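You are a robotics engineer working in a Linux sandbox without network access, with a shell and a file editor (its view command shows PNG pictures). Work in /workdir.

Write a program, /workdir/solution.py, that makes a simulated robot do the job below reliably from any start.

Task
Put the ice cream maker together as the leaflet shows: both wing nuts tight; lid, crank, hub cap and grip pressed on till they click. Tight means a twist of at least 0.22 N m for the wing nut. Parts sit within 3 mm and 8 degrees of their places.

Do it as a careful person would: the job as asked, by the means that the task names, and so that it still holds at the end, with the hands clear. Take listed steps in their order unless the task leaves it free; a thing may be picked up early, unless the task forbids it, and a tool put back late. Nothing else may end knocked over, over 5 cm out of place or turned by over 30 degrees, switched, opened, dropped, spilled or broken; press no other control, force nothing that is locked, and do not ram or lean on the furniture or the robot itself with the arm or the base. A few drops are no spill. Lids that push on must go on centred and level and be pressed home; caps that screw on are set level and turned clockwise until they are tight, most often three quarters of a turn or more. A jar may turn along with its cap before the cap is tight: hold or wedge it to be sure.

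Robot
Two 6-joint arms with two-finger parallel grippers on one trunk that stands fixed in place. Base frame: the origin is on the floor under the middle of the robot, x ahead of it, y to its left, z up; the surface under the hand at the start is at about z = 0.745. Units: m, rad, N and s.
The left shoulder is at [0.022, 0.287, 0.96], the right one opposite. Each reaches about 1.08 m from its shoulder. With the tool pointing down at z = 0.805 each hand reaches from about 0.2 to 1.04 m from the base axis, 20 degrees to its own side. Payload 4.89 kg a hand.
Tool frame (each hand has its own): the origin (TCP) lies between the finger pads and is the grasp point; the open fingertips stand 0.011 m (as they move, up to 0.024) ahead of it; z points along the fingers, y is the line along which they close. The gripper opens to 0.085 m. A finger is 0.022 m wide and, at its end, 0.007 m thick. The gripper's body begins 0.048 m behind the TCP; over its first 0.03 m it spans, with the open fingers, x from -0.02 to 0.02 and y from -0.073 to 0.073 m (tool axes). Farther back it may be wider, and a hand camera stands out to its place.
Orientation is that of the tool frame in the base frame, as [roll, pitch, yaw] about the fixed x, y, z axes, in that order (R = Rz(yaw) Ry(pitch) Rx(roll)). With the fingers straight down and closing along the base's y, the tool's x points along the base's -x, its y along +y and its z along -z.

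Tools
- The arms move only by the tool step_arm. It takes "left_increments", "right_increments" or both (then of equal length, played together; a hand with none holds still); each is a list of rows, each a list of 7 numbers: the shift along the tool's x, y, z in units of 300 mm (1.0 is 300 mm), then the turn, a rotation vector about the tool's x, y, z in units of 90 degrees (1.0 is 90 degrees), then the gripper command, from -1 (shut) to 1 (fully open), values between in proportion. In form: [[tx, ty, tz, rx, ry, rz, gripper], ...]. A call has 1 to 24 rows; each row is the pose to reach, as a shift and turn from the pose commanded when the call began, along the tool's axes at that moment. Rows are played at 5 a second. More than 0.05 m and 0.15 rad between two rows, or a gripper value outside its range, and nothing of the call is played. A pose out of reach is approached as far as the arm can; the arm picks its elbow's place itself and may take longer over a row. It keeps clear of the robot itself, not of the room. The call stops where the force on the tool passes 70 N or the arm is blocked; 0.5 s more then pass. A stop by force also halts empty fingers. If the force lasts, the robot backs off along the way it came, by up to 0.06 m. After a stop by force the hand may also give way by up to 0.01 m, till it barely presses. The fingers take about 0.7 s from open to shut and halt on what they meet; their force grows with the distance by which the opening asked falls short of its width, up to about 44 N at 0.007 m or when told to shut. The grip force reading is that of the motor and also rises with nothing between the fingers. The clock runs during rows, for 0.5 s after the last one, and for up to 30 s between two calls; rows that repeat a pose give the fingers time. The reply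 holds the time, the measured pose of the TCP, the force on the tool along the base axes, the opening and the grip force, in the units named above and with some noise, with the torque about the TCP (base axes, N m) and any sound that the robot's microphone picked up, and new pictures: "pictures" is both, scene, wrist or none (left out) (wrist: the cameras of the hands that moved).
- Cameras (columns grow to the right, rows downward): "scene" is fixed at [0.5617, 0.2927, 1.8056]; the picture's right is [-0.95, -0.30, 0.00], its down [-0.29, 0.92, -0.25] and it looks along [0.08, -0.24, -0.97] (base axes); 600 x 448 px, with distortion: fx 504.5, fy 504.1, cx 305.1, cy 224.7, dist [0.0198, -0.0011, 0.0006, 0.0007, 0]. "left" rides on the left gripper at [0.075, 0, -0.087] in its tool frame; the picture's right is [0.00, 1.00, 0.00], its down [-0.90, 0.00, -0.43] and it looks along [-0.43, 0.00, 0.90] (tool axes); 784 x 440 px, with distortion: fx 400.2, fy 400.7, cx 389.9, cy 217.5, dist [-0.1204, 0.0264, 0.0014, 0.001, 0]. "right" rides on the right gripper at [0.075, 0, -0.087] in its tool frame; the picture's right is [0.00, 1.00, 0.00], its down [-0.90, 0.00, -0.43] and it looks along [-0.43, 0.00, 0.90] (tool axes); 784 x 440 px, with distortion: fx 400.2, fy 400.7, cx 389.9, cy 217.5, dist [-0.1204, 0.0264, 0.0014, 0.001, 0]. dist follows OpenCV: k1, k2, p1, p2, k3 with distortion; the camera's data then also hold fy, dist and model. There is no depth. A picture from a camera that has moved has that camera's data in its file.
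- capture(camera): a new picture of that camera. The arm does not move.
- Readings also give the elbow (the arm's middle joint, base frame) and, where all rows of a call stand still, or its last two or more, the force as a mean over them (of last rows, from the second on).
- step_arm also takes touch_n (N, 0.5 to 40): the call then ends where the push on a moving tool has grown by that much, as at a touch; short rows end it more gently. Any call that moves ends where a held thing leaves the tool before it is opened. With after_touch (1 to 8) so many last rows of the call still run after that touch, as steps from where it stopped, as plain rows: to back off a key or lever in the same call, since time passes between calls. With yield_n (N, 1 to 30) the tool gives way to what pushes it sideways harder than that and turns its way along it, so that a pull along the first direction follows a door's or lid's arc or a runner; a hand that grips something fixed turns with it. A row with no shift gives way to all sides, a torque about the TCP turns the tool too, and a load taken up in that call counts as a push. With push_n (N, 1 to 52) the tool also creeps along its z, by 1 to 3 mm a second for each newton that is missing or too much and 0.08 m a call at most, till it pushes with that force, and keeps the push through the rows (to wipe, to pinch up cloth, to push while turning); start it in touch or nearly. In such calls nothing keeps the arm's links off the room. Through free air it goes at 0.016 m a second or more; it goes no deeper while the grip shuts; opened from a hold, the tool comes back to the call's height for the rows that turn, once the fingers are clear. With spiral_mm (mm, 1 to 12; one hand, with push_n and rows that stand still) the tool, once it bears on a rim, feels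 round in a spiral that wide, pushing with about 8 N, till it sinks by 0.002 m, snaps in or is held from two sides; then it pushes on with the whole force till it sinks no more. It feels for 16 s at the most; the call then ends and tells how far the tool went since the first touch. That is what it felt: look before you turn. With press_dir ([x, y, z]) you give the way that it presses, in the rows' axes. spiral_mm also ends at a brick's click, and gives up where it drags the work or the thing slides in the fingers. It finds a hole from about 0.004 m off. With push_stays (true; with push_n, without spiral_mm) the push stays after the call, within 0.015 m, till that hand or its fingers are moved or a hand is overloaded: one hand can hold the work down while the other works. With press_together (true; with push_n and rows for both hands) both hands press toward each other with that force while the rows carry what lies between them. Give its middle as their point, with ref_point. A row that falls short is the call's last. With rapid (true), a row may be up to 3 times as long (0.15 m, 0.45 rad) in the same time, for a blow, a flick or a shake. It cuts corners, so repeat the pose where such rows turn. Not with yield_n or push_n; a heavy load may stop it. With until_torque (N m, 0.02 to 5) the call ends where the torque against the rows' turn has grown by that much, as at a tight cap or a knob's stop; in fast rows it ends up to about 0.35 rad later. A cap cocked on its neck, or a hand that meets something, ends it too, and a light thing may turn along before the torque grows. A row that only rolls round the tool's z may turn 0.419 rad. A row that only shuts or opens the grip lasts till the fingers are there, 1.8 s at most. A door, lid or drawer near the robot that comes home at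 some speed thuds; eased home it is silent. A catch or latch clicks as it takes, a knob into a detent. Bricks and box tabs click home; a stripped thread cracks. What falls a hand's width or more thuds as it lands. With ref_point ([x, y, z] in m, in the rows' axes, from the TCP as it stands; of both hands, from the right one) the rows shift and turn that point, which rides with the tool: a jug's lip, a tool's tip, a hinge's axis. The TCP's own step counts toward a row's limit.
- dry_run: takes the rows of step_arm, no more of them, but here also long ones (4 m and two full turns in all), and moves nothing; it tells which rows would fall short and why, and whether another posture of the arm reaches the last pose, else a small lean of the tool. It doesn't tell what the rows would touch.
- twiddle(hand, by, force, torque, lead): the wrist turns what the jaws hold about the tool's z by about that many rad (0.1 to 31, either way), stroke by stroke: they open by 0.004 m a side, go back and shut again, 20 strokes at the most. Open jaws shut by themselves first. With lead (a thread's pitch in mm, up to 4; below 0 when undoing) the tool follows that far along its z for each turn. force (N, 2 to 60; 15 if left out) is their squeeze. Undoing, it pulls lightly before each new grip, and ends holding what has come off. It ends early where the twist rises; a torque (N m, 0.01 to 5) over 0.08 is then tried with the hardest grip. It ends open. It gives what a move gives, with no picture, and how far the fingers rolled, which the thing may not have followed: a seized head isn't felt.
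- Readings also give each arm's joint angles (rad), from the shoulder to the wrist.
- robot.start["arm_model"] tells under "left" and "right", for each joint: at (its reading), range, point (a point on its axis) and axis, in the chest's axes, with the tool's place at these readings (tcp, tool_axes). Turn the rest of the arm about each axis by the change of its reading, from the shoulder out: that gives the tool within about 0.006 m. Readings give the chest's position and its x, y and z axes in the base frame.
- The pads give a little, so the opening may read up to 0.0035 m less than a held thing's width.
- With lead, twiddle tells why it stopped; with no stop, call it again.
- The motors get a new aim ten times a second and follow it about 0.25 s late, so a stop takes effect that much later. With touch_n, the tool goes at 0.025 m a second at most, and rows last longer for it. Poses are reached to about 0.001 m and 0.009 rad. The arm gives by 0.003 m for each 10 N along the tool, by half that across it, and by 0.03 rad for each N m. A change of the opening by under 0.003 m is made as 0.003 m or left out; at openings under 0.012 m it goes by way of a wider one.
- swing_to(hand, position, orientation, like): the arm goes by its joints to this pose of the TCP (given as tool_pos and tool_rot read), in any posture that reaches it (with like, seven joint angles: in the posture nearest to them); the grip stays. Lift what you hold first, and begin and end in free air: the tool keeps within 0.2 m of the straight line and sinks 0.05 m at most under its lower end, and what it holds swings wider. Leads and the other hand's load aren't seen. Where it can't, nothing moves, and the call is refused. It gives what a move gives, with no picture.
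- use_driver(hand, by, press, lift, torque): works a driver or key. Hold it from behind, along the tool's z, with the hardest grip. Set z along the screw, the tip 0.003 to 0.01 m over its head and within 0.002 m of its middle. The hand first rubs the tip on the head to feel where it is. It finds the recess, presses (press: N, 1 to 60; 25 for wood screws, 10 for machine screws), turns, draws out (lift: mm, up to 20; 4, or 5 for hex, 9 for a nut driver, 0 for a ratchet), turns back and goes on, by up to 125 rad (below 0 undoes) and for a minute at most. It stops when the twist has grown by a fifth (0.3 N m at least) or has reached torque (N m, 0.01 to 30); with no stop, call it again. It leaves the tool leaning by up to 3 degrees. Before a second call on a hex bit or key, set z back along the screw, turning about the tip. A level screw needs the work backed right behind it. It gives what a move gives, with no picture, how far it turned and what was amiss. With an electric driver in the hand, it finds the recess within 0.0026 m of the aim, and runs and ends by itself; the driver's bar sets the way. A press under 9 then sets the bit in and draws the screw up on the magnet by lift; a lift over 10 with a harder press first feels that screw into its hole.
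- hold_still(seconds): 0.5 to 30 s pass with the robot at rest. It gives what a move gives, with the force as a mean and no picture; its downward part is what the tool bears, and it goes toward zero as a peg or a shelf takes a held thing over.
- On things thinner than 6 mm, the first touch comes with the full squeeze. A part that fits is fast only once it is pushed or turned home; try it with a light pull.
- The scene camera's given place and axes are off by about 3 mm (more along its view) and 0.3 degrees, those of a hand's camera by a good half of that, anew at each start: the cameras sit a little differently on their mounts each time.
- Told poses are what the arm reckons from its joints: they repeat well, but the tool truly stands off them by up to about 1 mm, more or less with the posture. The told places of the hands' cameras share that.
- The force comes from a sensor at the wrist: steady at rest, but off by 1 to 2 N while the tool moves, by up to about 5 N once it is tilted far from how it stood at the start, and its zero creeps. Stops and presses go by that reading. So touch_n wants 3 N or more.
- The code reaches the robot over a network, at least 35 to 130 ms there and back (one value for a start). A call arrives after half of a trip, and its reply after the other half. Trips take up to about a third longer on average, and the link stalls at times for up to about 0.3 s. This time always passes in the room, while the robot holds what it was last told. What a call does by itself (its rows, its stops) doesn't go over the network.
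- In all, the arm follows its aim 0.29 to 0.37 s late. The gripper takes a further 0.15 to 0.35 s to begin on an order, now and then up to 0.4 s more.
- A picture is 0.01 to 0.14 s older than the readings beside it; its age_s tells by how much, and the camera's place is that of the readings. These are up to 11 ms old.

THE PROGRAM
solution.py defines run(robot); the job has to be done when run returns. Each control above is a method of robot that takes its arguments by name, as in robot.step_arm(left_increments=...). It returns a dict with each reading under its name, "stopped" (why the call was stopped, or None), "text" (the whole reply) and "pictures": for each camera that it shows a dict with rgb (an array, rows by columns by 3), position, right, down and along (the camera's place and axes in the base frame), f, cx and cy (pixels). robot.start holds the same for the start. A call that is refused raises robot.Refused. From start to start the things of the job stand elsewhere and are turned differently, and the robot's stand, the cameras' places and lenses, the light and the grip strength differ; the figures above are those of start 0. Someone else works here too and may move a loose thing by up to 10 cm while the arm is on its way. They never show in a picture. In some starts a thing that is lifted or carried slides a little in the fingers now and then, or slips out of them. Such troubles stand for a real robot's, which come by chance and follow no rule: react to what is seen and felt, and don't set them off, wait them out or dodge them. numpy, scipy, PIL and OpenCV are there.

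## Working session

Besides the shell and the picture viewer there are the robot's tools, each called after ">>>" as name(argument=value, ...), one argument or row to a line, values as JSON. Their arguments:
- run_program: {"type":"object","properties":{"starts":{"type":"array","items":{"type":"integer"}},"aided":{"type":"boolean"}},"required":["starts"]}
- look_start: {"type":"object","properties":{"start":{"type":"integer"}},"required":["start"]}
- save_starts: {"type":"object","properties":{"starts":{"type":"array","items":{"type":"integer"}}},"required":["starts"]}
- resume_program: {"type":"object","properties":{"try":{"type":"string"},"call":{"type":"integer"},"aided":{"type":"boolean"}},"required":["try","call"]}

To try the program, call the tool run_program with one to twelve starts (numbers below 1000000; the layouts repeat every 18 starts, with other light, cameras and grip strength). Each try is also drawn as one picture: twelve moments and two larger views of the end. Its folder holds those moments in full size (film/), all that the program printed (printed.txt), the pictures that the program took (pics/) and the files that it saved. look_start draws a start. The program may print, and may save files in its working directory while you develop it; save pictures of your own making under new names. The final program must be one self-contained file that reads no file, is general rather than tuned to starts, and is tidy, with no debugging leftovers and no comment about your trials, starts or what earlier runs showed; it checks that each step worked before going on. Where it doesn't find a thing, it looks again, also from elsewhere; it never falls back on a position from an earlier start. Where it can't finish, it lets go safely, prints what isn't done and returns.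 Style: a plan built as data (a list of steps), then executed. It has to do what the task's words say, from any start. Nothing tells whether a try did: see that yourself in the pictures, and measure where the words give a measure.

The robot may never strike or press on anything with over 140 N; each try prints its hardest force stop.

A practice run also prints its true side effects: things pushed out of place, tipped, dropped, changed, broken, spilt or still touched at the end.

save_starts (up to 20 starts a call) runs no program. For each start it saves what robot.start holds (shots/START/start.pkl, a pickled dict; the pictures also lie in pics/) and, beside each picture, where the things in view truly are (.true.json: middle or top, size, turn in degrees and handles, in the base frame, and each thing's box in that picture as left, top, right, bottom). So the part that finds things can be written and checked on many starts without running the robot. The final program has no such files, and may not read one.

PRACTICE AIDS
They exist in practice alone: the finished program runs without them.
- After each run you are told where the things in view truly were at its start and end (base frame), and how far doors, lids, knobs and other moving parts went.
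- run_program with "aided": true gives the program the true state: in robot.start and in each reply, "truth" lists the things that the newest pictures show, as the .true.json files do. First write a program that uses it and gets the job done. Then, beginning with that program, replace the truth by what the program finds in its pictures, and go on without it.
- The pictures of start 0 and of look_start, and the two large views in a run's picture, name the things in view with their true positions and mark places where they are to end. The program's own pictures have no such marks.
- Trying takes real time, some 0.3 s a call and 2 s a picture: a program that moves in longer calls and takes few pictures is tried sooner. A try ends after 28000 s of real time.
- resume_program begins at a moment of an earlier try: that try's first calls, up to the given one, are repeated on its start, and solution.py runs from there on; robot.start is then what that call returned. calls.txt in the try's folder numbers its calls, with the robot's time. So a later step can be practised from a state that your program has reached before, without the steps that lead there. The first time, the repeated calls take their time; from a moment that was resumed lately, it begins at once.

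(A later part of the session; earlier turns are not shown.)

```bash
cd /workdir && cat src/f_grasp.py
```

```text
# ---------------------------------------------------------------- ways to hold a part

ANY_SPIN, ALONG_Y, ALONG_X = tuple(range(0, 360, 15)), (0, 180), (90, 270)
LEAST_BITE = 1.5  # mm
DRAGS = np.c_[np.vstack([circle(0.012, count=12), circle(0.04, count=12)]), np.zeros(24)]
APPROACHES = [(lean, 0) for lean in range(-70, 71, 10)] + [(0, 7), (0, -7)]  # degrees of lean, mm off the middle


@dataclass
class Pinch:
    """A place on a part, in mm in its own frame, at which the fingers can take it."""
    at: tuple
    width: float
    bite: float  # how far the fingertips reach past it
    spins: tuple = ANY_SPIN  # degrees about the part's z from its y to the line along which they close
    leans: tuple = (0,)  # degrees about that line by which the tool may lean while the part is fitted


@dataclass
class Hold:
    """One way to hold a part."""
    pinch: Pinch
    at: np.ndarray  # the part's pose in the tool frame
    cost: float
    opening: float = WIDE_OPEN
    goal: np.ndarray = None  # the pose that the part is carried to
    grazes: bool = False  # whether the fingertips must go right down to the surface under them


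def reach_for(rot, point, width, bite):
    """The tool pose, so turned, in which the fingertips reach lowest right under a point, by bite; lengths in mm."""
    down = unit(-rot[2] * (1, 0, 1))
    corner = np.clip(40 * down[0], -6.5, 6.5), 0, fingertip(width * MM) / MM - 4.5
    return pose(rot, point - rot @ (corner + (4.5 - bite) * down) * MM)


def fitting_holds(pinch):
    """The ways to hold a part from above while it is fitted."""
    for spin, lean, share in itertools.product(pinch.spins, pinch.leans, (1, 0.65)[:1 + (pinch.bite > 7)]):
        tool = (shift(np.multiply(pinch.at, MM)) @ turn(Z, spin) @ DOWN @ turn(Y, lean)
                @ shift(0, 0, share * pinch.bite * MM - fingertip(pinch.width * MM)))
        yield Hold(pinch, inv(tool), 6 * (1 - share))


def lifting_holds(pinch, at):
    """The ways to get hold of a part that lies in this pose."""
    point = carry(at, np.multiply([pinch.at], MM))[0]
    for spin in pinch.spins:
        axis = (at @ turn(Z, spin))[:3, 1]
        lines = [(axis, 0, 0)] if abs(axis[2]) < 0.55 else []
        if 0.07 < abs(axis[2]) < 0.42 and pinch.spins is not ANY_SPIN:
            lines.append((unit(axis * (1, 1, 0)), abs(axis[2]) * pinch.width / 2, 3))
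        bites = {max(share * pinch.bite, LEAST_BITE) for share in (1, 0.6, 0.3, 0)}
        for (line, drop, cost), (lean, aside), bite in itertools.product(lines, APPROACHES, bites):
            down = unit(line[2] * line - Z)
            rot = np.c_[np.cross(line, down), line, down] @ turn(Y, lean)[:3, :3]
            tool = reach_for(rot, point, pinch.width, bite + drop) @ shift(aside * MM, 0, 0)
            yield Hold(pinch, inv(tool) @ at, cost + abs(aside) + 12 / bite - 12 / pinch.bite, grazes=bite < 2.5)


def strain(hand, tools):
    """How awkward each tool pose is; endless where it's out of reach or in the table."""
    good, roll = hand.posture(tools)[:2]
    good &= (tools[:, 2, :3] @ gripper_corners().T).min(1) + tools[:, 2, 3] > TABLE + 0.004
    leans = np.degrees(np.arccos(np.clip(-tools[:, 2, 2], -1, 1)))
    return np.where(good & (leans < 80), (leans / 30) ** 2 + (roll / 2.5) ** 2, np.inf)


@functools.lru_cache(maxsize=None)
def gripper_corners():
    return corners_of(np.vstack([PALM.hull, HOUSING.hull]))


@functools.lru_cache(maxsize=None)
def finger_corners(width_mm):
    return np.vstack([carry(at, shape.hull) for shape, at in fingers(min(width_mm * MM, WIDE_OPEN))])


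def crowding(clearance):
    return np.inf if clearance < 0.3 * MM else max(0, 5 - clearance / MM) * 0.8


def room_to_take(hand, thing, hold):
    """Set the opening with which the fingers come down best round a part, and tell what that costs."""
    tool, width = thing.pose @ inv(hold.at), hold.pinch.width * MM
    way = [tool @ shift(0, 0, -back) for back in (0.003, 0.015, 0.03, 0.05)]
    room = hand.clearance([tool], width, [thing])[0] + hold.grazes * 0.8 * MM
    if not hand.reaches(*way, shift(0, 0, 0.04) @ tool) or room < 0.3 * MM:
        return np.inf
    best = np.inf
    for spare, cost in ((24, 0), (16, 0.3), (10, 1), (6, 2), (4, 5)):
        opening = min(width + spare * MM, WIDE_OPEN)
        cost += crowding(hand.clearance(way, opening).min())
        if cost < best:
            best, hold.opening = cost, opening
        if best < 1:
            break
    return best


def best_hold(hand, thing, choices, goals, goal_costs, rise, suits=None):
    """The easiest way to take a part and bring it from a height to a goal that suits; None if there is none."""
    taking = strain(hand, np.array([thing.pose @ inv(hold.at) for hold in choices])) + [hold.cost for hold in choices]
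    choices, taking = [hold for hold, cost in zip(choices, taking) if cost < np.inf], taking[taking < np.inf]
    if not choices or not len(goals):
        return None
    tools = goals[None] @ np.array([inv(hold.at) for hold in choices])[:, None]
    placing = np.maximum(*[strain(hand, (shift(0, 0, up) @ tools).reshape(-1, 4, 4)) for up in (0, rise)])
    costs = taking[:, None] + placing.reshape(len(choices), -1) + goal_costs
    tips = np.array([finger_corners(hold.pinch.width + 12) for hold in choices])
    floors = (goals[:, 2, :3] @ thing.shape.hull.T).min(1) + goals[:, 2, 3]
    costs[(tools[..., 2, :3] @ tips.transpose(0, 2, 1)).min(2) + tools[..., 2, 3] < np.minimum(floors, BOARD) - 4 * MM] = np.inf
    taken, placed, suited = set(), set(), set()
    for _ in range(1500):
        k, g = np.unravel_index(np.argmin(costs), costs.shape)
        if np.isinf(costs[k, g]):
            break
        if k not in taken:
            taken.add(k)
            costs[k] += room_to_take(hand, thing, choices[k])
        elif (k, g) not in placed:
            placed.add((k, g))
            way = [shift(0, 0, up) @ tools[k, g] for up in (0.004, 0.015, 0.03)]
            opening = min(choices[k].pinch.width * MM + 0.012, WIDE_OPEN)
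            costs[k, g] += crowding(hand.clearance(way, opening, [thing]).min())
        elif suits and g not in suited:
            suited.add(g)
            costs[:, g] += 0 if suits(goals[g]) else 50
        else:
            return replace(choices[k], goal=goals[g], cost=costs[k, g])
    return None


def resting_goals(room, thing, up, count=6):
    """Poses on free, flat spots in which to set a part down, and their costs: the more upright, the better.

    up is the direction in the part's frame that points up now.
    """
    shape, lean = thing.shape, angle(up, Z)
    spots = room.free_spots(thing, min(shape.radius, 0.035) + 0.03)
    costs = 8 * norm(spots - thing.middle) + 8 * norm(spots[:, :2] - (0.68, np.sign(thing.middle[1]) * 0.25))
    chosen = []
    for k in np.argsort(costs):
        if len(chosen) < count and all(norm(spots[k] - spots[other]) > 0.07 for other in chosen):
            chosen.append(k)
    goals, goal_costs = [], []
    for target, cost in [(0, 0), (25, 15), (90, 30)][:2 + (lean > 115)] + [(lean, 60)]:
        leaning = swing((turn(np.cross(Z, up) + 1e-9 * X, target))[:3, 2], Z)
        if shape is CRANK and target == 0:
            leaning = turn(Y, 12)
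        points = carry(leaning, shape.hull)
        leaning = shift(-np.r_[carry(leaning, shape.middle[None])[0, :2], points[:, 2].min()]) @ leaning
        for k, yaw in itertools.product(chosen, range(0, 360, 30)):
            goal = shift(spots[k]) @ turn(Z, yaw) @ leaning
            if room.is_flat(carry(goal, shape.hull) * (1, 1, 0) + spots[k] * Z, thing):
                goals.append(goal)
                goal_costs.append(cost + costs[k])
    return np.array(goals), np.array(goal_costs)


def best_drag(hand, thing):
    """The pose of shut fingertips on top of a part, and the level shift that draws it into the most room; or None."""
    room, points = hand.room, carry(thing.pose, thing.shape.skin)
    top = points[np.argmax(points[:, 2] - 0.5 * norm((points - thing.middle)[:, :2]))]
    column = thing.middle + np.outer((0, 0.05, 0.1), Z)
    shifts = [way for way in DRAGS if room.inside(thing.middle + way) > 0.02
              and min(room.distance(points + share * way, [thing]).min() for share in (0.25, 0.6, 1)) > -2.5 * MM]
    rooms = np.array([np.minimum(distance_to(room.bodies([thing]), column + way, 0.1), 0.1).sum()
                      + 0.3 * min(room.inside(thing.middle + way), 0.1) for way in shifts])
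    tools = np.array([reach_for((turn(Z, yaw) @ DOWN @ turn(Y, lean))[:3, :3], top, 0, 0)
                      for yaw in range(0, 360, 20) for lean in (0, 20, -20, 40, -40)])
    costs = strain(hand, tools)[:, None] - 100 * rooms
    for k, s in zip(*np.unravel_index(np.argsort(costs, None), costs.shape)):
        way = [shift(0, 0, 0.03) @ tools[k], *[shift(share * shifts[s]) @ tools[k] for share in (0, 0.5, 1)]]
        if costs[k, s] < np.inf and hand.reaches(*way) and hand.clearance(way, 0, [thing]).min() > 2 * MM:
            return tools[k], shifts[s]
    return None
```

```bash
cd /workdir && sed -n 1,300p src/g_job.py
```

```text
# ---------------------------------------------------------------- the job

SURVEY = ((0.5, 0.1), (0.66, 0.1), (0.82, 0.14), (0.82, 0.42), (0.66, 0.42), (0.5, 0.42))
LEANS = (0, 15, -15, 30, -30)
PROBES = np.vstack([circle(1.5, count=4), circle(3.2, count=7)]) * MM  # where to feel for a hole that was missed
WIGGLE = np.array([turn(Z, 50 * k)[:3, 0] * min(k, 48 - 2 * k) * 0.135 * MM for k in range(1, 25)])  # a spiral, out and in
PITCH = 1.25 * MM
TIGHT, TIGHT_ENOUGH = 0.34, 0.27  # N m: the twist to aim at, and the least to accept; 0.22 is asked for
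LAST_ROLL = 150  # degrees of the wrist at which a stroke on a nut ends
CLICKS = ("snap", "click")
ATTEMPTS = 5


def things():
    """All that stands on the table, in groups that look alike, in the order in which they are sought."""
    nut = (Pinch((0, 0, 16), 4, 3.5, ALONG_Y), Pinch((0, 0, 14), 43, 5, ALONG_X))
    bridge = tuple(Pinch((x, 0, 12), 34, 10, ALONG_Y, LEANS) for x in (0, 35, -35, 70, -70))
    return [
        [Thing("leaflet", LEAFLET, ("steel",), 2)],
        [Thing("tub", TUB, ("walnut", "red"), 2)],
        [Thing("right board", RAIL_BOARD, ("board",), 2)],
        [Thing("left board", PEG_BOARD, ("board",), 2)],
        [Thing("bridge", BRIDGE, ("red",), 2, bridge),
         Thing("crank", CRANK, ("red",), 1, (Pinch((0, 0, 12), 26, 8, ALONG_Y, LEANS), Pinch((PIN_X, 0, 37), 7, 4, ALONG_X)))],
        [Thing("dasher", DASHER, ("steel",), 2, (Pinch((0, 0, 152), 10, 12, leans=LEANS), Pinch((0, 0, 115), 10, 8))),
         Thing("lid", LID, ("steel",), 0, (Pinch((0, 0, 18), 28, 5, leans=LEANS[:3]),)),
         Thing("can", CAN, ("steel",), 0, (Pinch((0, 0, 92), 76, 12, leans=LEANS),))],
        [Thing("bushing", BUSHING, ("brass",), 0, (Pinch((0, 0, 16.5), 30, 3.5), Pinch((0, 0, 5), 18, 4))),
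         Thing("hub cap", CAP, ("brass",), 0, (Pinch((0, 0, 6.5), 22, 3.5),), 0.5)],
        [Thing("grip", GRIP, ("walnut",), 0, (Pinch((0, 0, 36), 26.4, 11, leans=LEANS),), 0.5)],
        [Thing("first wing nut", NUT, ("steel",), 2, nut, 0.36)],
        [Thing("second wing nut", NUT, ("steel",), 2, nut, 0.36)],
    ]


@dataclass(eq=False)
class Step:
    """One part and where it goes; lengths in mm."""
    part: str
    host: str  # the thing that it goes into or onto
    guide: Shape  # the piece of the host to aim at
    seat: tuple  # x and z of its place in the tub's frame
    entry: float  # how far above that place it can first meet anything
    ledges: dict  # the things that it can catch on, each with the height above its place at which it would
    finish: str = "lay"  # "lay", "click" or "screw"
    top: tuple = ()  # for a click: the height of the face to press on, and how far apart the fingertips are then


class Job:
    def __init__(self, robot):
        self.latest, self.groups = dict(robot.start), things()
        self.room = Room([thing for group in self.groups for thing in group])
        self.named = {thing.name: thing for thing in self.room.things}
        self.tub = self.named["tub"]
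        self.hands = [Hand(robot, side, self.room, self.latest) for side in ("left", "right")]
        self.sweeps = 0
        self.misses = 0  # how often in a row the fingers have failed to get hold of a part
        self.fast = set()  # the steps whose parts have clicked or are tight

    @property
    def assembly(self):
        return [thing for thing in self.room.things if thing is self.tub or thing.fitted is not None]

    def use(self, hand):
        """Get the other hand out of this one's way."""
        for other in self.hands:
            if other is not hand:
                other.park()
        return hand

    def hands_for(self, thing):
        return sorted(self.hands, key=lambda hand: norm((thing.middle - hand.base)[:2]))

    # ---- finding things

    def sweep(self, hand):
        """Pictures of one side of the table; each sweep takes them from other places."""
        yaw, (dx, dz) = (0, 35, -35)[self.sweeps % 3], ((0, 0), (0.04, -0.03), (-0.04, -0.02))[self.sweeps % 3]
        self.use(hand)
        views = []
        for x, y in SURVEY:
            hand.travel(hand.raised(shift(x + dx, 0.02 + y * hand.sign, 1.08 + dz) @ turn(Z, yaw * hand.sign) @ DOWN, 0))
            views.append(hand.look())
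        if not self.sweeps:
            hand.calibrate(views)
        return views

    def survey(self):
        """Look the whole table over, and find the tub and all loose parts afresh."""
        views = [view for hand in self.hands for view in self.sweep(hand)]
        self.sweeps += 1
        self.room.find_table(views)
        before = self.tub.pose
        for thing in self.room.things:
            if thing is self.tub or thing.loose and thing.fitted is None:
                thing.pose = None
        self.room.survey(self.groups[:4], views)
        right, left = self.named["right board"], self.named["left board"]
        if right.pose is not None and left.pose is not None and right.middle[1] > left.middle[1]:
            right.pose, left.pose = left.pose, right.pose
        for board in (right, left):
            if board.pose is not None and board.pose[1, 0] > 0:
                board.pose = board.pose @ turn(Z, 180)
        if self.tub.pose is None and before is None:
            raise Trouble("the tub can't be found")
        found = before if self.tub.pose is None else self.tub.pose
        if self.named["can"].fitted is None:
            self.move_tub(label_side(found, views, self.room.bodies()))
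        else:
            self.move_tub(min((found @ half for half in HALF_TURNS), key=lambda at: gap(at, before)[1]))
        self.room.survey(self.groups[4:], views)

    def locate(self, thing):
        """Measure from close by how a loose part lies; look farther afield if it isn't there."""
        earlier, surveys = [], 0
        for attempt in range(8):
            if thing.pose is None and surveys < 3:
                self.survey()
                surveys += 1
            if thing.pose is None:
                continue
            marks = carry(thing.pose, thing.shape.outposts(20))
            marks[:, 2] = np.maximum(marks[:, 2], BOARD + 0.005)
            views = []
            for hand in self.hands_for(thing):
                with contextlib.suppress(Trouble):
                    views = views or self.use(hand).look_round(marks, 0.16 + thing.shape.radius, 3, skip=[thing], avoid=earlier)
            fit = views and self.room.search(thing, views, near=thing.middle)[1]
            fit = fit and self.room.polish(thing, fit.pose, views)
            if fit and fit.share > thing.plain and min(fit.shares) > 0.6 * thing.plain:
                thing.pose = fit.pose
                return
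            fit = views and not earlier and self.room.search(thing, views)[1]
            thing.pose, earlier = (fit.pose, views) if fit else (None, [])
        raise Lost(f"the {thing.name} can't be found")

    # ---- measuring the ice cream maker

    def move_tub(self, at):
        """Reckon the tub to stand here, with all that sits in it."""
        self.tub.pose = level(at)
        self.tub.pose[2, 3] = np.clip(at[2, 3], TABLE - 1.5 * MM, TABLE + 1.5 * MM)
        for thing in self.assembly:
            if thing is not self.tub:
                thing.pose = self.tub.pose @ thing.fitted

    def mount(self, thing, at):
        thing.pose, thing.fitted = at, inv(self.tub.pose) @ at

    def seat(self, step, host=None):
        """The pose in which a step's part is to end, centred on its host or on another thing."""
        at = carry(self.named[host or step.host].pose, np.array([[step.seat[0] * MM, 0, 0]]))[0]
        return pose(self.tub.pose[:3, :3], (*at[:2], self.tub.pose[2, 3] + step.seat[1] * MM))

    def fit_tub(self, views, offset=(0, 0)):
        start = shift(*offset, 0) @ self.tub.pose
        return refine(TUB, start, views, self.room.bodies([self.tub]), (4, 4, 1, 0.003, 0.003, 2), start)

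    def inspect(self, hand, step, count=3, avoid=()):
        """Look at a step's place from several sides, and measure the tub and the piece to aim at."""
        host = self.named[step.host]
        for _ in range(3):
            guide = carry(host.pose, step.guide.hull)
            radius = max(norm((guide - guide.mean(0))[:, :2]).max(), 0.02)
            marks = np.c_[guide.mean(0)[:2] + circle(radius, count=12), np.full(12, guide[:, 2].max() + 0.004)]
            views = self.use(hand).look_round(marks, 0.15 + radius, count, avoid=avoid,
                                              skip=self.assembly + [self.named[step.part]])
            fit = self.fit_tub(views)
            if fit.share < 0.42:
                fit = max(fit, *[self.fit_tub(views, offset) for offset in circle(0.008, count=6)], key=lambda f: f.share)
            if fit.share > 0.3:
                self.move_tub(fit.pose)
                self.sight(step, views)
                return views
            self.survey()
        raise Trouble("the tub can't be measured")

    def sight(self, step, views):
        host = self.named[step.host]
        give = (1.5, 1.5, 0.003, 0.003, 0.003, 0.7 if step.guide is STUDS else 0.003)
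        fit = refine(step.guide, host.pose, views, self.room.bodies(), give, blurs=(3, 2, 1.3, 1, 0.8))
        if fit.share > 0.3 and max(fit.seen) > 0.2:
            self.move_tub(fit.pose) if host is self.tub else self.mount(host, level(fit.pose))
        return fit

    def at_place(self, step, at, within=0.02):
        """Whether a pose of a step's part is about over its place."""
        return at is not None and norm((at - self.seat(step))[:2, 3]) < within

    def engaged(self, step, at):
        """Whether a step's part in this pose is past all that it could catch on."""
        return self.at_place(step, at, 0.005) and (at - self.seat(step))[2, 3] < (min(step.ledges.values()) - 1) * MM

    def seated(self, step, at):
        off, alike = inv(self.seat(step)) @ at, self.named[step.part].alike
        period = 360 / alike if alike and step.finish != "screw" else 1
        askew = abs((heading(off[:3, 0]) + period / 2) % period - period / 2)
        return norm(off[:3, 3]) < 2.7 * MM and max(tilt(off), askew) < 6

    def examine(self, step, views):
        """The best fit of a part that is in or on its place."""
        thing, seat = self.named[step.part], self.seat(step)
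        spin = heading(thing.pose[:3, 0]) - heading(seat[:3, 0])
        spins = range(0, 180, 20) if step.finish == "screw" and step not in self.fast else [0]
        starts = [shift(0, 0, up * MM) @ seat @ turn(Z, spin + more) for up in (0, 5, *step.ledges.values()) for more in spins]
        fits = [refine(thing.shape, start, views, self.room.bodies([thing]), (2, 2, 2, 2, 2, 5))
                for start in [*starts, thing.pose]]
        return max(fits, key=lambda fit: fit.share + 0.05 * (fit is fits[0]))

    def check(self, hand, step):
        """See how a part sits that was left at its place; if it isn't plain to see, go by how it was felt to sit."""
        thing, views = self.named[step.part], []
        for count in (2, 3):
            views = self.inspect(hand, step, count, views)
            fit = self.examine(step, views)
            seen = fit.share > 0.8 * thing.plain
            if seen and self.seated(step, fit.pose):
                break
        if seen:
            self.mount(thing, fit.pose)
        elif not self.engaged(step, thing.pose):
            thing.pose = thing.fitted = None

    def gauge(self, hand, hold, view):
        """See in a picture whether the part has slid down or swung in the fingers, and reckon with it if so."""
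        thing, tool = hand.load, view.eye @ inv(hand.lens.eye)
        bare = copy.copy(view)
        bare.riders = view.riders[:-1]
        believed, down = tool @ hand.held_at, unit(tool[2, 1] * tool[:3, 1] - Z)
        pivot = pose(np.c_[np.cross(tool[:3, 1], down), tool[:3, 1], down], carry(believed, np.array([hold.pinch.at]) * MM)[0])
        lever = carry(inv(pivot) @ believed, thing.shape.middle[None])[0, 0]
        swings = (0, -8, -16, -28) if abs(lever) > 0.015 else (0,)
        fits = [refine(thing.shape, pivot @ shift(0, 0, slid * MM) @ turn(Y, swung * np.sign(lever)) @ inv(pivot) @ believed,
                       [bare], self.room.bodies(), (0.05, 0.05, 3, 0.02, 5 if thing.shape.radius > 0.04 else 0.02, 0.02), pivot)
                for slid in np.arange(0, min(thing.shape.radius / MM / 2, 34), 4) for swung in swings]
        best = max(fits, key=lambda fit: fit.share + 0.08 * (fit is fits[0]))
        moved = inv(pivot) @ best.pose @ inv(believed) @ pivot
        if moved[2, 3] > 2.2 * MM or tilt(moved) > 3:
            hand.held_at = inv(tool) @ best.pose
        return best

    # ---- picking up and putting down

    def take(self, hand, thing, hold):
        """Close the fingers on a part."""
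        tool = thing.pose @ inv(hold.at)
        self.use(hand).grip(hold.opening)
        hand.travel(tool @ shift(0, 0, -0.05))
        fit = refine(thing.shape, thing.pose, [hand.look()], self.room.bodies([thing]), (1, 1, 0.3, 0.5, 0.5, 1),
                     blurs=(2, 1.3, 0.8))
        if fit.seen[0] > 0.3 and fit.share < 0.55 * thing.plain and thing.fitted is None:
            thing.pose = None
            raise Trouble(f"the {thing.name} has moved")
        self.misses += 1
        for back, speed in ((0.008, 0.025), (0, 0.015)):
            stopped = hand.slide(tool @ shift(0, 0, -back), speed, touch_n=5)
            if stopped and gap(hand.tool, tool)[0] > 0.0025:
                raise Trouble(f"the fingers met something on their way to the {thing.name}")
        if hold.grazes and not stopped:
            hand.slide(shift(0, 0, -3 * MM) @ hand.tool, 0.004, touch_n=3)
        missed = (inv(hand.tool) @ tool)[:3, 3] * (1, 0, 1)
        hand.tare()
        hand.grip(0)
        if abs(hand.width - hold.pinch.width * MM) > 0.003:
            hand.grip(hold.opening)
            raise Trouble(f"the fingers didn't close on the {thing.name} as they should")
        hand.load, hand.held_at, hand.held_width = thing, shift(missed) @ hold.at, hand.width
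        hand.taken_from, thing.pose, thing.fitted, self.misses = thing.pose, None, None, 0
        return fit

    def lift(self, hand):
        hand.slide(shift(0, 0, 0.035) @ hand.tool, 0.05)

    def land(self, hand, tool):
        """Go down to about this pose, till the hand touches something."""
        if not hand.slide(shift(0, 0, 0.007) @ tool, 0.025, touch_n=4):
            hand.slide(shift(0, 0, -0.005) @ tool, 0.008, touch_n=3)

    def set_down(self, hand, goal, hold=None):
        """Put the held part down in this pose."""
        hand.travel(shift(0, 0, 0.025) @ goal @ inv(hand.held_at))
        if hold:
            self.gauge(hand, hold, hand.look())
        self.land(hand, goal @ inv(hand.held_at))
        hand.let_go()

    def hold_to_fit(self, step, pinches):
        """The hand and the hold with which a step's part can go straight to its place, if there are such."""
        thing = self.named[step.part]
        spins = range(0, 360, 15 if step.finish == "screw" or not thing.alike else 360 // thing.alike)
        goals = np.array([self.seat(step) @ turn(Z, spin) for spin in spins])
        choices = [hold for pinch in pinches for hold in fitting_holds(pinch)]
        for hand in self.hands_for(thing):
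            hold = tilt(thing.pose) < 25 and best_hold(hand, thing, choices, goals, 0, (step.entry + 15) * MM)
            if hold:
                return hand, hold
        return None
```

```bash
cd /workdir && sed -n 300,600p src/g_job.py
```

```text
    def hold_to_stand(self, step, last=False):
        """The hand and the hold with which a step's part is best set on a free spot, from which it can go on."""
        thing = self.named[step.part]
        lying = thing.pose

        def suits(goal):
            thing.pose = goal if not 15 < tilt(goal) < 30 else level(goal)
            fits = self.hold_to_fit(step, thing.pinches[:1]) if tilt(goal) < 30 else self.hold_to_stand(step, True)
            thing.pose = lying
            return fits

        choices = [hold for pinch in thing.pinches for hold in lifting_holds(pinch, lying)]
        goals, costs = resting_goals(self.room, thing, lying[2, :3], 2 if last else 6)
        if last:
            better = np.array([tilt(goal) < tilt(lying) - 25 for goal in goals], bool)
            goals, costs = goals[better], costs[better]
        ways = [(hand, best_hold(hand, thing, choices, goals, costs, 0.03, None if last else suits)) for hand in self.hands]
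        return min((way for way in ways if way[1]), key=lambda way: way[1].cost, default=None)

    def stand_up(self, step):
        """Move a part to a free spot, and turn it as nearly upright as one hold allows; tells whether there is a way."""
        hand, hold = self.hold_to_stand(step) or (None, None)
        if hold:
            self.take(hand, self.named[step.part], hold)
            self.lift(hand)
            self.set_down(hand, hold.goal, hold)
        return bool(hold)

    def drag(self, thing):
        """Set the fingertips on a part that they can't get round, and draw it into the open."""
        self.misses = 0
        for hand in self.hands_for(thing):
            tool, way = best_drag(hand, thing) or (None, None)
            if tool is not None:
                self.use(hand).grip(0)
                hand.travel(shift(0, 0, 0.025) @ tool)
                self.land(hand, tool)
                hand.bear_down(4, np.outer(np.linspace(0, 1, 16), way))
                thing.pose = shift(way) @ thing.pose
                hand.let_go()
                return
        raise Trouble(f"the fingers can't get at the {thing.name}")

    def prepare(self, step, started):
        """Find a step's part, and stand it up if need be; gives the hand and the hold to fit it with."""
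        thing = self.named[step.part]
        for _ in range(5):
            if thing.fitted is None:
                self.locate(thing)
            if not thing.alike:
                thing.pose = thing.pose @ turn(Z, heading(thing.pose[2, :2]))
            awkward = self.misses > 1 and thing.fitted is None
            choice = not awkward and self.hold_to_fit(step, thing.pinches[1:] if started else thing.pinches[:1])
            if choice:
                return choice
            if awkward or not self.stand_up(step):
                self.drag(thing)
        raise Trouble(f"the {thing.name} won't stand")

    # ---- fitting

    def height(self, hand, step):
        """How far the held part is above its place, in mm."""
        return ((hand.tool @ hand.held_at)[2, 3] - self.seat(step)[2, 3]) / MM

    def hover(self, hand, hold, step):
        """Bring the held part over its place; gives its pose in that place."""
        goal = pose(hold.goal[:3, :3], self.seat(step)[:3, 3])
        if hand.load.alike and step.finish != "screw":
            goal = min((self.seat(step) @ half for half in HALF_TURNS), key=lambda at: gap(at, goal)[1])
        hand.travel(shift(0, 0, (step.entry + 14) * MM) @ goal @ inv(hand.held_at))
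        view = hand.look()
        self.gauge(hand, hold, view)
        fit = self.fit_tub([view])
        if fit.seen[0] > 0.3 and (fit.share < 0.2 or fit.share > 0.4 and gap(fit.pose, self.tub.pose)[0] > 0.005):
            raise Trouble("the tub has moved")
        hand.settle(shift(0, 0, (step.entry + 7) * MM) @ goal @ inv(hand.held_at))
        return goal

    def lower(self, hand, goal, height, speed=0.008):
        """Take the held part to a height in mm over a pose; tells whether it touched something on the way."""
        return hand.slide(shift(0, 0, height * MM) @ goal @ inv(hand.held_at), speed, touch_n=4)

    def feel_top(self, hand, goal, step, top):
        """Touch the stud with the nut's rim, to learn just how far the nut stands out of the fingers."""
        aside = shift(5 * MM * hand.tool[:3, 1]) @ goal
        hand.slide(shift(0, 0, (top + 5) * MM) @ aside @ inv(hand.held_at))
        if not self.lower(hand, aside, top - 5, 0.005):
            raise Trouble(f"the {step.part} doesn't meet its stud")
        hand.held_at = inv(hand.tool) @ shift(0, 0, (top - self.height(hand, step)) * MM) @ hand.tool @ hand.held_at
        hand.slide(shift(0, 0, 3 * MM) @ hand.tool)

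    def catches(self, hand, goal, step, ledge):
        """Lower the held part from just over a ledge, and tell whether it is held up there."""
        past = ledge - (1.7 if step.finish == "screw" else 3.5)
        if not self.lower(hand, goal, ledge + 3, 0.025):
            hand.settle(shift(0, 0, (ledge + 3) * MM) @ goal @ inv(hand.held_at))
        hand.tare()
        self.lower(hand, goal, past - 2)
        if self.height(hand, step) > past:
            hand.bear_down(5 if step.guide is STUDS else 7)
        if self.height(hand, step) > past and step.guide is not CAN:
            hand.bear_down(4, WIGGLE)
        return self.height(hand, step) > past

    def pass_ledge(self, hand, goal, step, ledge):
        """Get the held part past a ledge, feeling round for the hole if need be; gives its pose in its place."""
        aim = goal
        for probe in PROBES:
            if not self.catches(hand, aim, step, ledge):
                hand.ease()
                return aim if step.guide is CAN else pose(aim[:3, :3], (*(hand.tool @ hand.held_at)[:2, 3], aim[2, 3]))
            aim = shift(-0.7 * MM * unit(hand.contact)) @ aim if step.guide is CAN else shift(*probe, 0) @ goal
            hand.slide(shift(0, 0, 3 * MM) @ hand.tool)
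        raise Trouble(f"the {step.part} won't go into its place")

    def insert(self, hand, goal, step):
        """Lower the held part into its place by touch."""
        for name, ledge in step.ledges.items():
            goal = pose(goal[:3, :3], self.seat(step, name)[:3, 3])
            if step.finish == "screw":
                self.feel_top(hand, goal, step, ledge)
            goal = self.pass_ledge(hand, goal, step, ledge)
        if step.finish != "screw" and self.height(hand, step) > 7:
            self.lower(hand, goal, 6, 0.025)
        if step.finish != "screw":
            self.lower(hand, goal, -3)

    def lay(self, hand, step):
        for newtons in (6, 14, 25, 40):
            if self.height(hand, step) > 1.6:
                hand.bear_down(newtons, WIGGLE / 2)

    def press(self, hand, forces):
        """Push down harder and harder till the part clicks; tells whether it did."""
        for newtons in forces:
            if not any(sound in hand.sounds for sound in CLICKS):
                hand.bear_down(newtons)
        return any(sound in hand.sounds for sound in CLICKS)

    def click(self, hand, step):
        """Press the part home: in the fingers if that is easy, else with the fingertips on its top."""
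        thing, at = hand.load, hand.tool @ hand.held_at
        if not self.press(hand, (12, 22)):
            height, apart = step.top
            hand.let_go()
            hand.grip(apart * MM)
            thing.pose, top = at, carry(at, np.array([[0, 0, height * MM]]))[0]
            tools = [reach_for((turned @ hand.tool)[:3, :3], top, apart, 0) for turned in (swing(hand.tool[:3, 2], -Z), np.eye(4))]
            tool = tools[0 if hand.reaches(tools[0], shift(0, 0, 0.04) @ tools[0]) else 1]
            hand.slide(shift(0, 0, 0.03) @ tool, 0.05)
            self.land(hand, tool)
            if not self.press(hand, (25, 36, 45, 52, 52)):
                raise Trouble(f"the {step.part} didn't click")
        self.fast.add(step)

    def regrip(self, hand, at):
        """Open the fingers, turn them back, and take the nut by the ends of its wings; at is where it stands."""
        nut = hand.unload()
        back = 180 if hand.width > 0.02 else 270 if np.degrees(hand.roll) > 270 - LAST_ROLL else 90
        hand.grip(0.058)
        hand.twist(-back, 23)
        hand.held_at = next(fitting_holds(nut.pinches[1])).at
        hand.settle(pose(level(hand.tool @ hand.held_at)[:3, :3], at) @ inv(hand.held_at))
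        hand.tare()
        hand.grip(0)
        if abs(hand.width - nut.pinches[1].width * MM) > 3.5 * MM:
            hand.grip(0.058)
            raise Trouble(f"the fingers didn't close on the {nut.name} as they should")
        hand.load, hand.held_width, nut.pose = nut, hand.width, None
        hand.ease()

    def tighten(self, hand):
        """Twist the nut on by little steps while it resists; tells whether it is tight."""
        twists = []
        while np.degrees(hand.roll) < LAST_ROLL + 16 and (len(twists) < 8 or twists[-1] > 0.09):
            hand.twist(3, 1.5)
            twists.append(hand.resistance)
            stalled = len(twists) > 5 and twists[-6] > max(0.12, twists[-1] - 0.03)
            if twists[-1] > TIGHT or stalled and twists[-1] > TIGHT_ENOUGH:
                return True
            if stalled:
                raise Trouble("the tub turns along with the nut")
        return False

    def stroke(self, hand, **options):
        """Turn the nut till the wrist is at its end; tells whether it is tight."""
        for _ in range(12):
            left = LAST_ROLL - np.degrees(hand.roll)
            if left < 5:
                break
            if (hand.resistance > 0.12 or hand.twist(min(left, 95), 8, until_torque=0.1, **options)) and self.tighten(hand):
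                return True
            hand.ease()
        return False

    def screw(self, hand, step):
        """Start the nut under a light push, then turn it down by half turns."""
        hand.bear_down(3)
        height = self.height(hand, step) * MM
        for count in range(24):
            start, roll = hand.tool[:2, 3], hand.roll
            if self.stroke(hand, **({"push_n": 3} if count < 2 else {})):
                self.fast.add(step)
                return
            height = max(height - PITCH * (hand.roll - roll) / (2 * np.pi), 0)
            self.regrip(hand, (*(start + hand.tool[:2, 3]) / 2, self.seat(step)[2, 3] + height))
        raise Trouble(f"the {step.part} doesn't get tight")

    # ---- a whole step

    def fit(self, step):
        """Do a step, or what is left of it."""
        thing = self.named[step.part]
        if self.tub.pose is None:
            self.survey()
        if thing.fitted is not None and self.done(self.hands_for(thing)[0], step):
            return
        started = step.finish == "screw" and self.engaged(step, thing.pose)
        hand, hold = self.prepare(step, started)
        if thing.fitted is None:
            self.inspect(hand, step)
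        self.take(hand, thing, hold)
        hand.sounds = ""
        if not started:
            self.lift(hand)
            self.insert(hand, self.hover(hand, hold, step), step)
        getattr(self, step.finish)(hand, step)
        hand.let_go()
        self.mount(thing, thing.pose)
        if not self.done(hand, step):
            raise Trouble(f"the {step.part} isn't in its place")

    def done(self, hand, step):
        """Whether a step's part is home: seen in its place, and clicked or tight where it has to be."""
        thing = self.named[step.part]
        self.check(hand, step)
        if thing.pose is None or not (self.seated(step, thing.pose) if step.finish == "lay" else step in self.fast):
            return False
        self.mount(thing, level(pose(thing.pose[:3, :3], (*thing.pose[:2, 3], self.seat(step)[2, 3]))))
        return True

    def recover(self, step):
        """Put down what is held, and get the hands up and clear."""
        thing = self.named[step.part]
        for hand in self.hands:
            with contextlib.suppress(Trouble):
                if hand.load and not self.engaged(step, hand.tool @ hand.held_at):
                    self.set_down(hand, hand.taken_from)
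            with contextlib.suppress(Trouble):
                if hand.load:
                    hand.slide(shift(0, 0, TABLE - hand.tool[2, 3]) @ hand.tool, 0.025, touch_n=4)
            with contextlib.suppress(Trouble):
                if hand.tool[2, 3] < 1.04 or hand.jaw < 1:
                    hand.let_go()
                    hand.play(hand.way(hand.tool, hand.raised(hand.tool, 1.06)))
        if self.at_place(step, thing.pose):
            self.mount(thing, thing.pose)
        elif thing.pose is not None and self.room.distance(carry(thing.pose, thing.shape.hull), [thing]).min() > 0.008:
            thing.pose = None


PLAN = [
    Step("can", "tub", TUB, (0, 16), 135, {"tub": 13}),
    Step("dasher", "can", CAN, (0, 20), 101, {"can": 101}),
    Step("lid", "dasher", SHAFT, (0, 113), 79, {"dasher": 71, "can": 8}, "click", (24, 16)),
    Step("bridge", "tub", STUDS, (0, 140), 52, {"tub": 23}),
    Step("bushing", "dasher", SHAFT, (0, 140), 52, {"dasher": 52, "bridge": 12}),
    Step("first wing nut", "tub", FORE_STUD, (STUD_X, 152), 11, {"tub": 11}, "screw"),
    Step("second wing nut", "tub", HIND_STUD, (-STUD_X, 152), 11, {"tub": 11}, "screw"),
    Step("crank", "dasher", SHAFT, (0, 161), 31, {"dasher": 31}, "click", (21.6, 15)),
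    Step("hub cap", "dasher", SHAFT, (0, 182.6), 10, {"dasher": 9.4}, "click", (18, 0)),
    Step("grip", "crank", PIN, (PIN_X, 182.6), 24.5, {"crank": 24.4}, "click", (50, 0)),
]


def run(robot):
    job, left = Job(robot), list(PLAN)
    attempts = ATTEMPTS
    while left and attempts:
        try:
            job.fit(left[0])
            left, attempts = left[1:], ATTEMPTS
        except Trouble as trouble:
            print(f"{left[0].part}: {trouble}")
            job.recover(left[0])
            attempts = 0 if isinstance(trouble, Lost) else attempts - 1
    for hand in job.hands:
        with contextlib.suppress(Trouble):
            hand.park()
    print("Not done: " + ", ".join(step.part for step in left) if left else "The ice cream maker is put together.")
```

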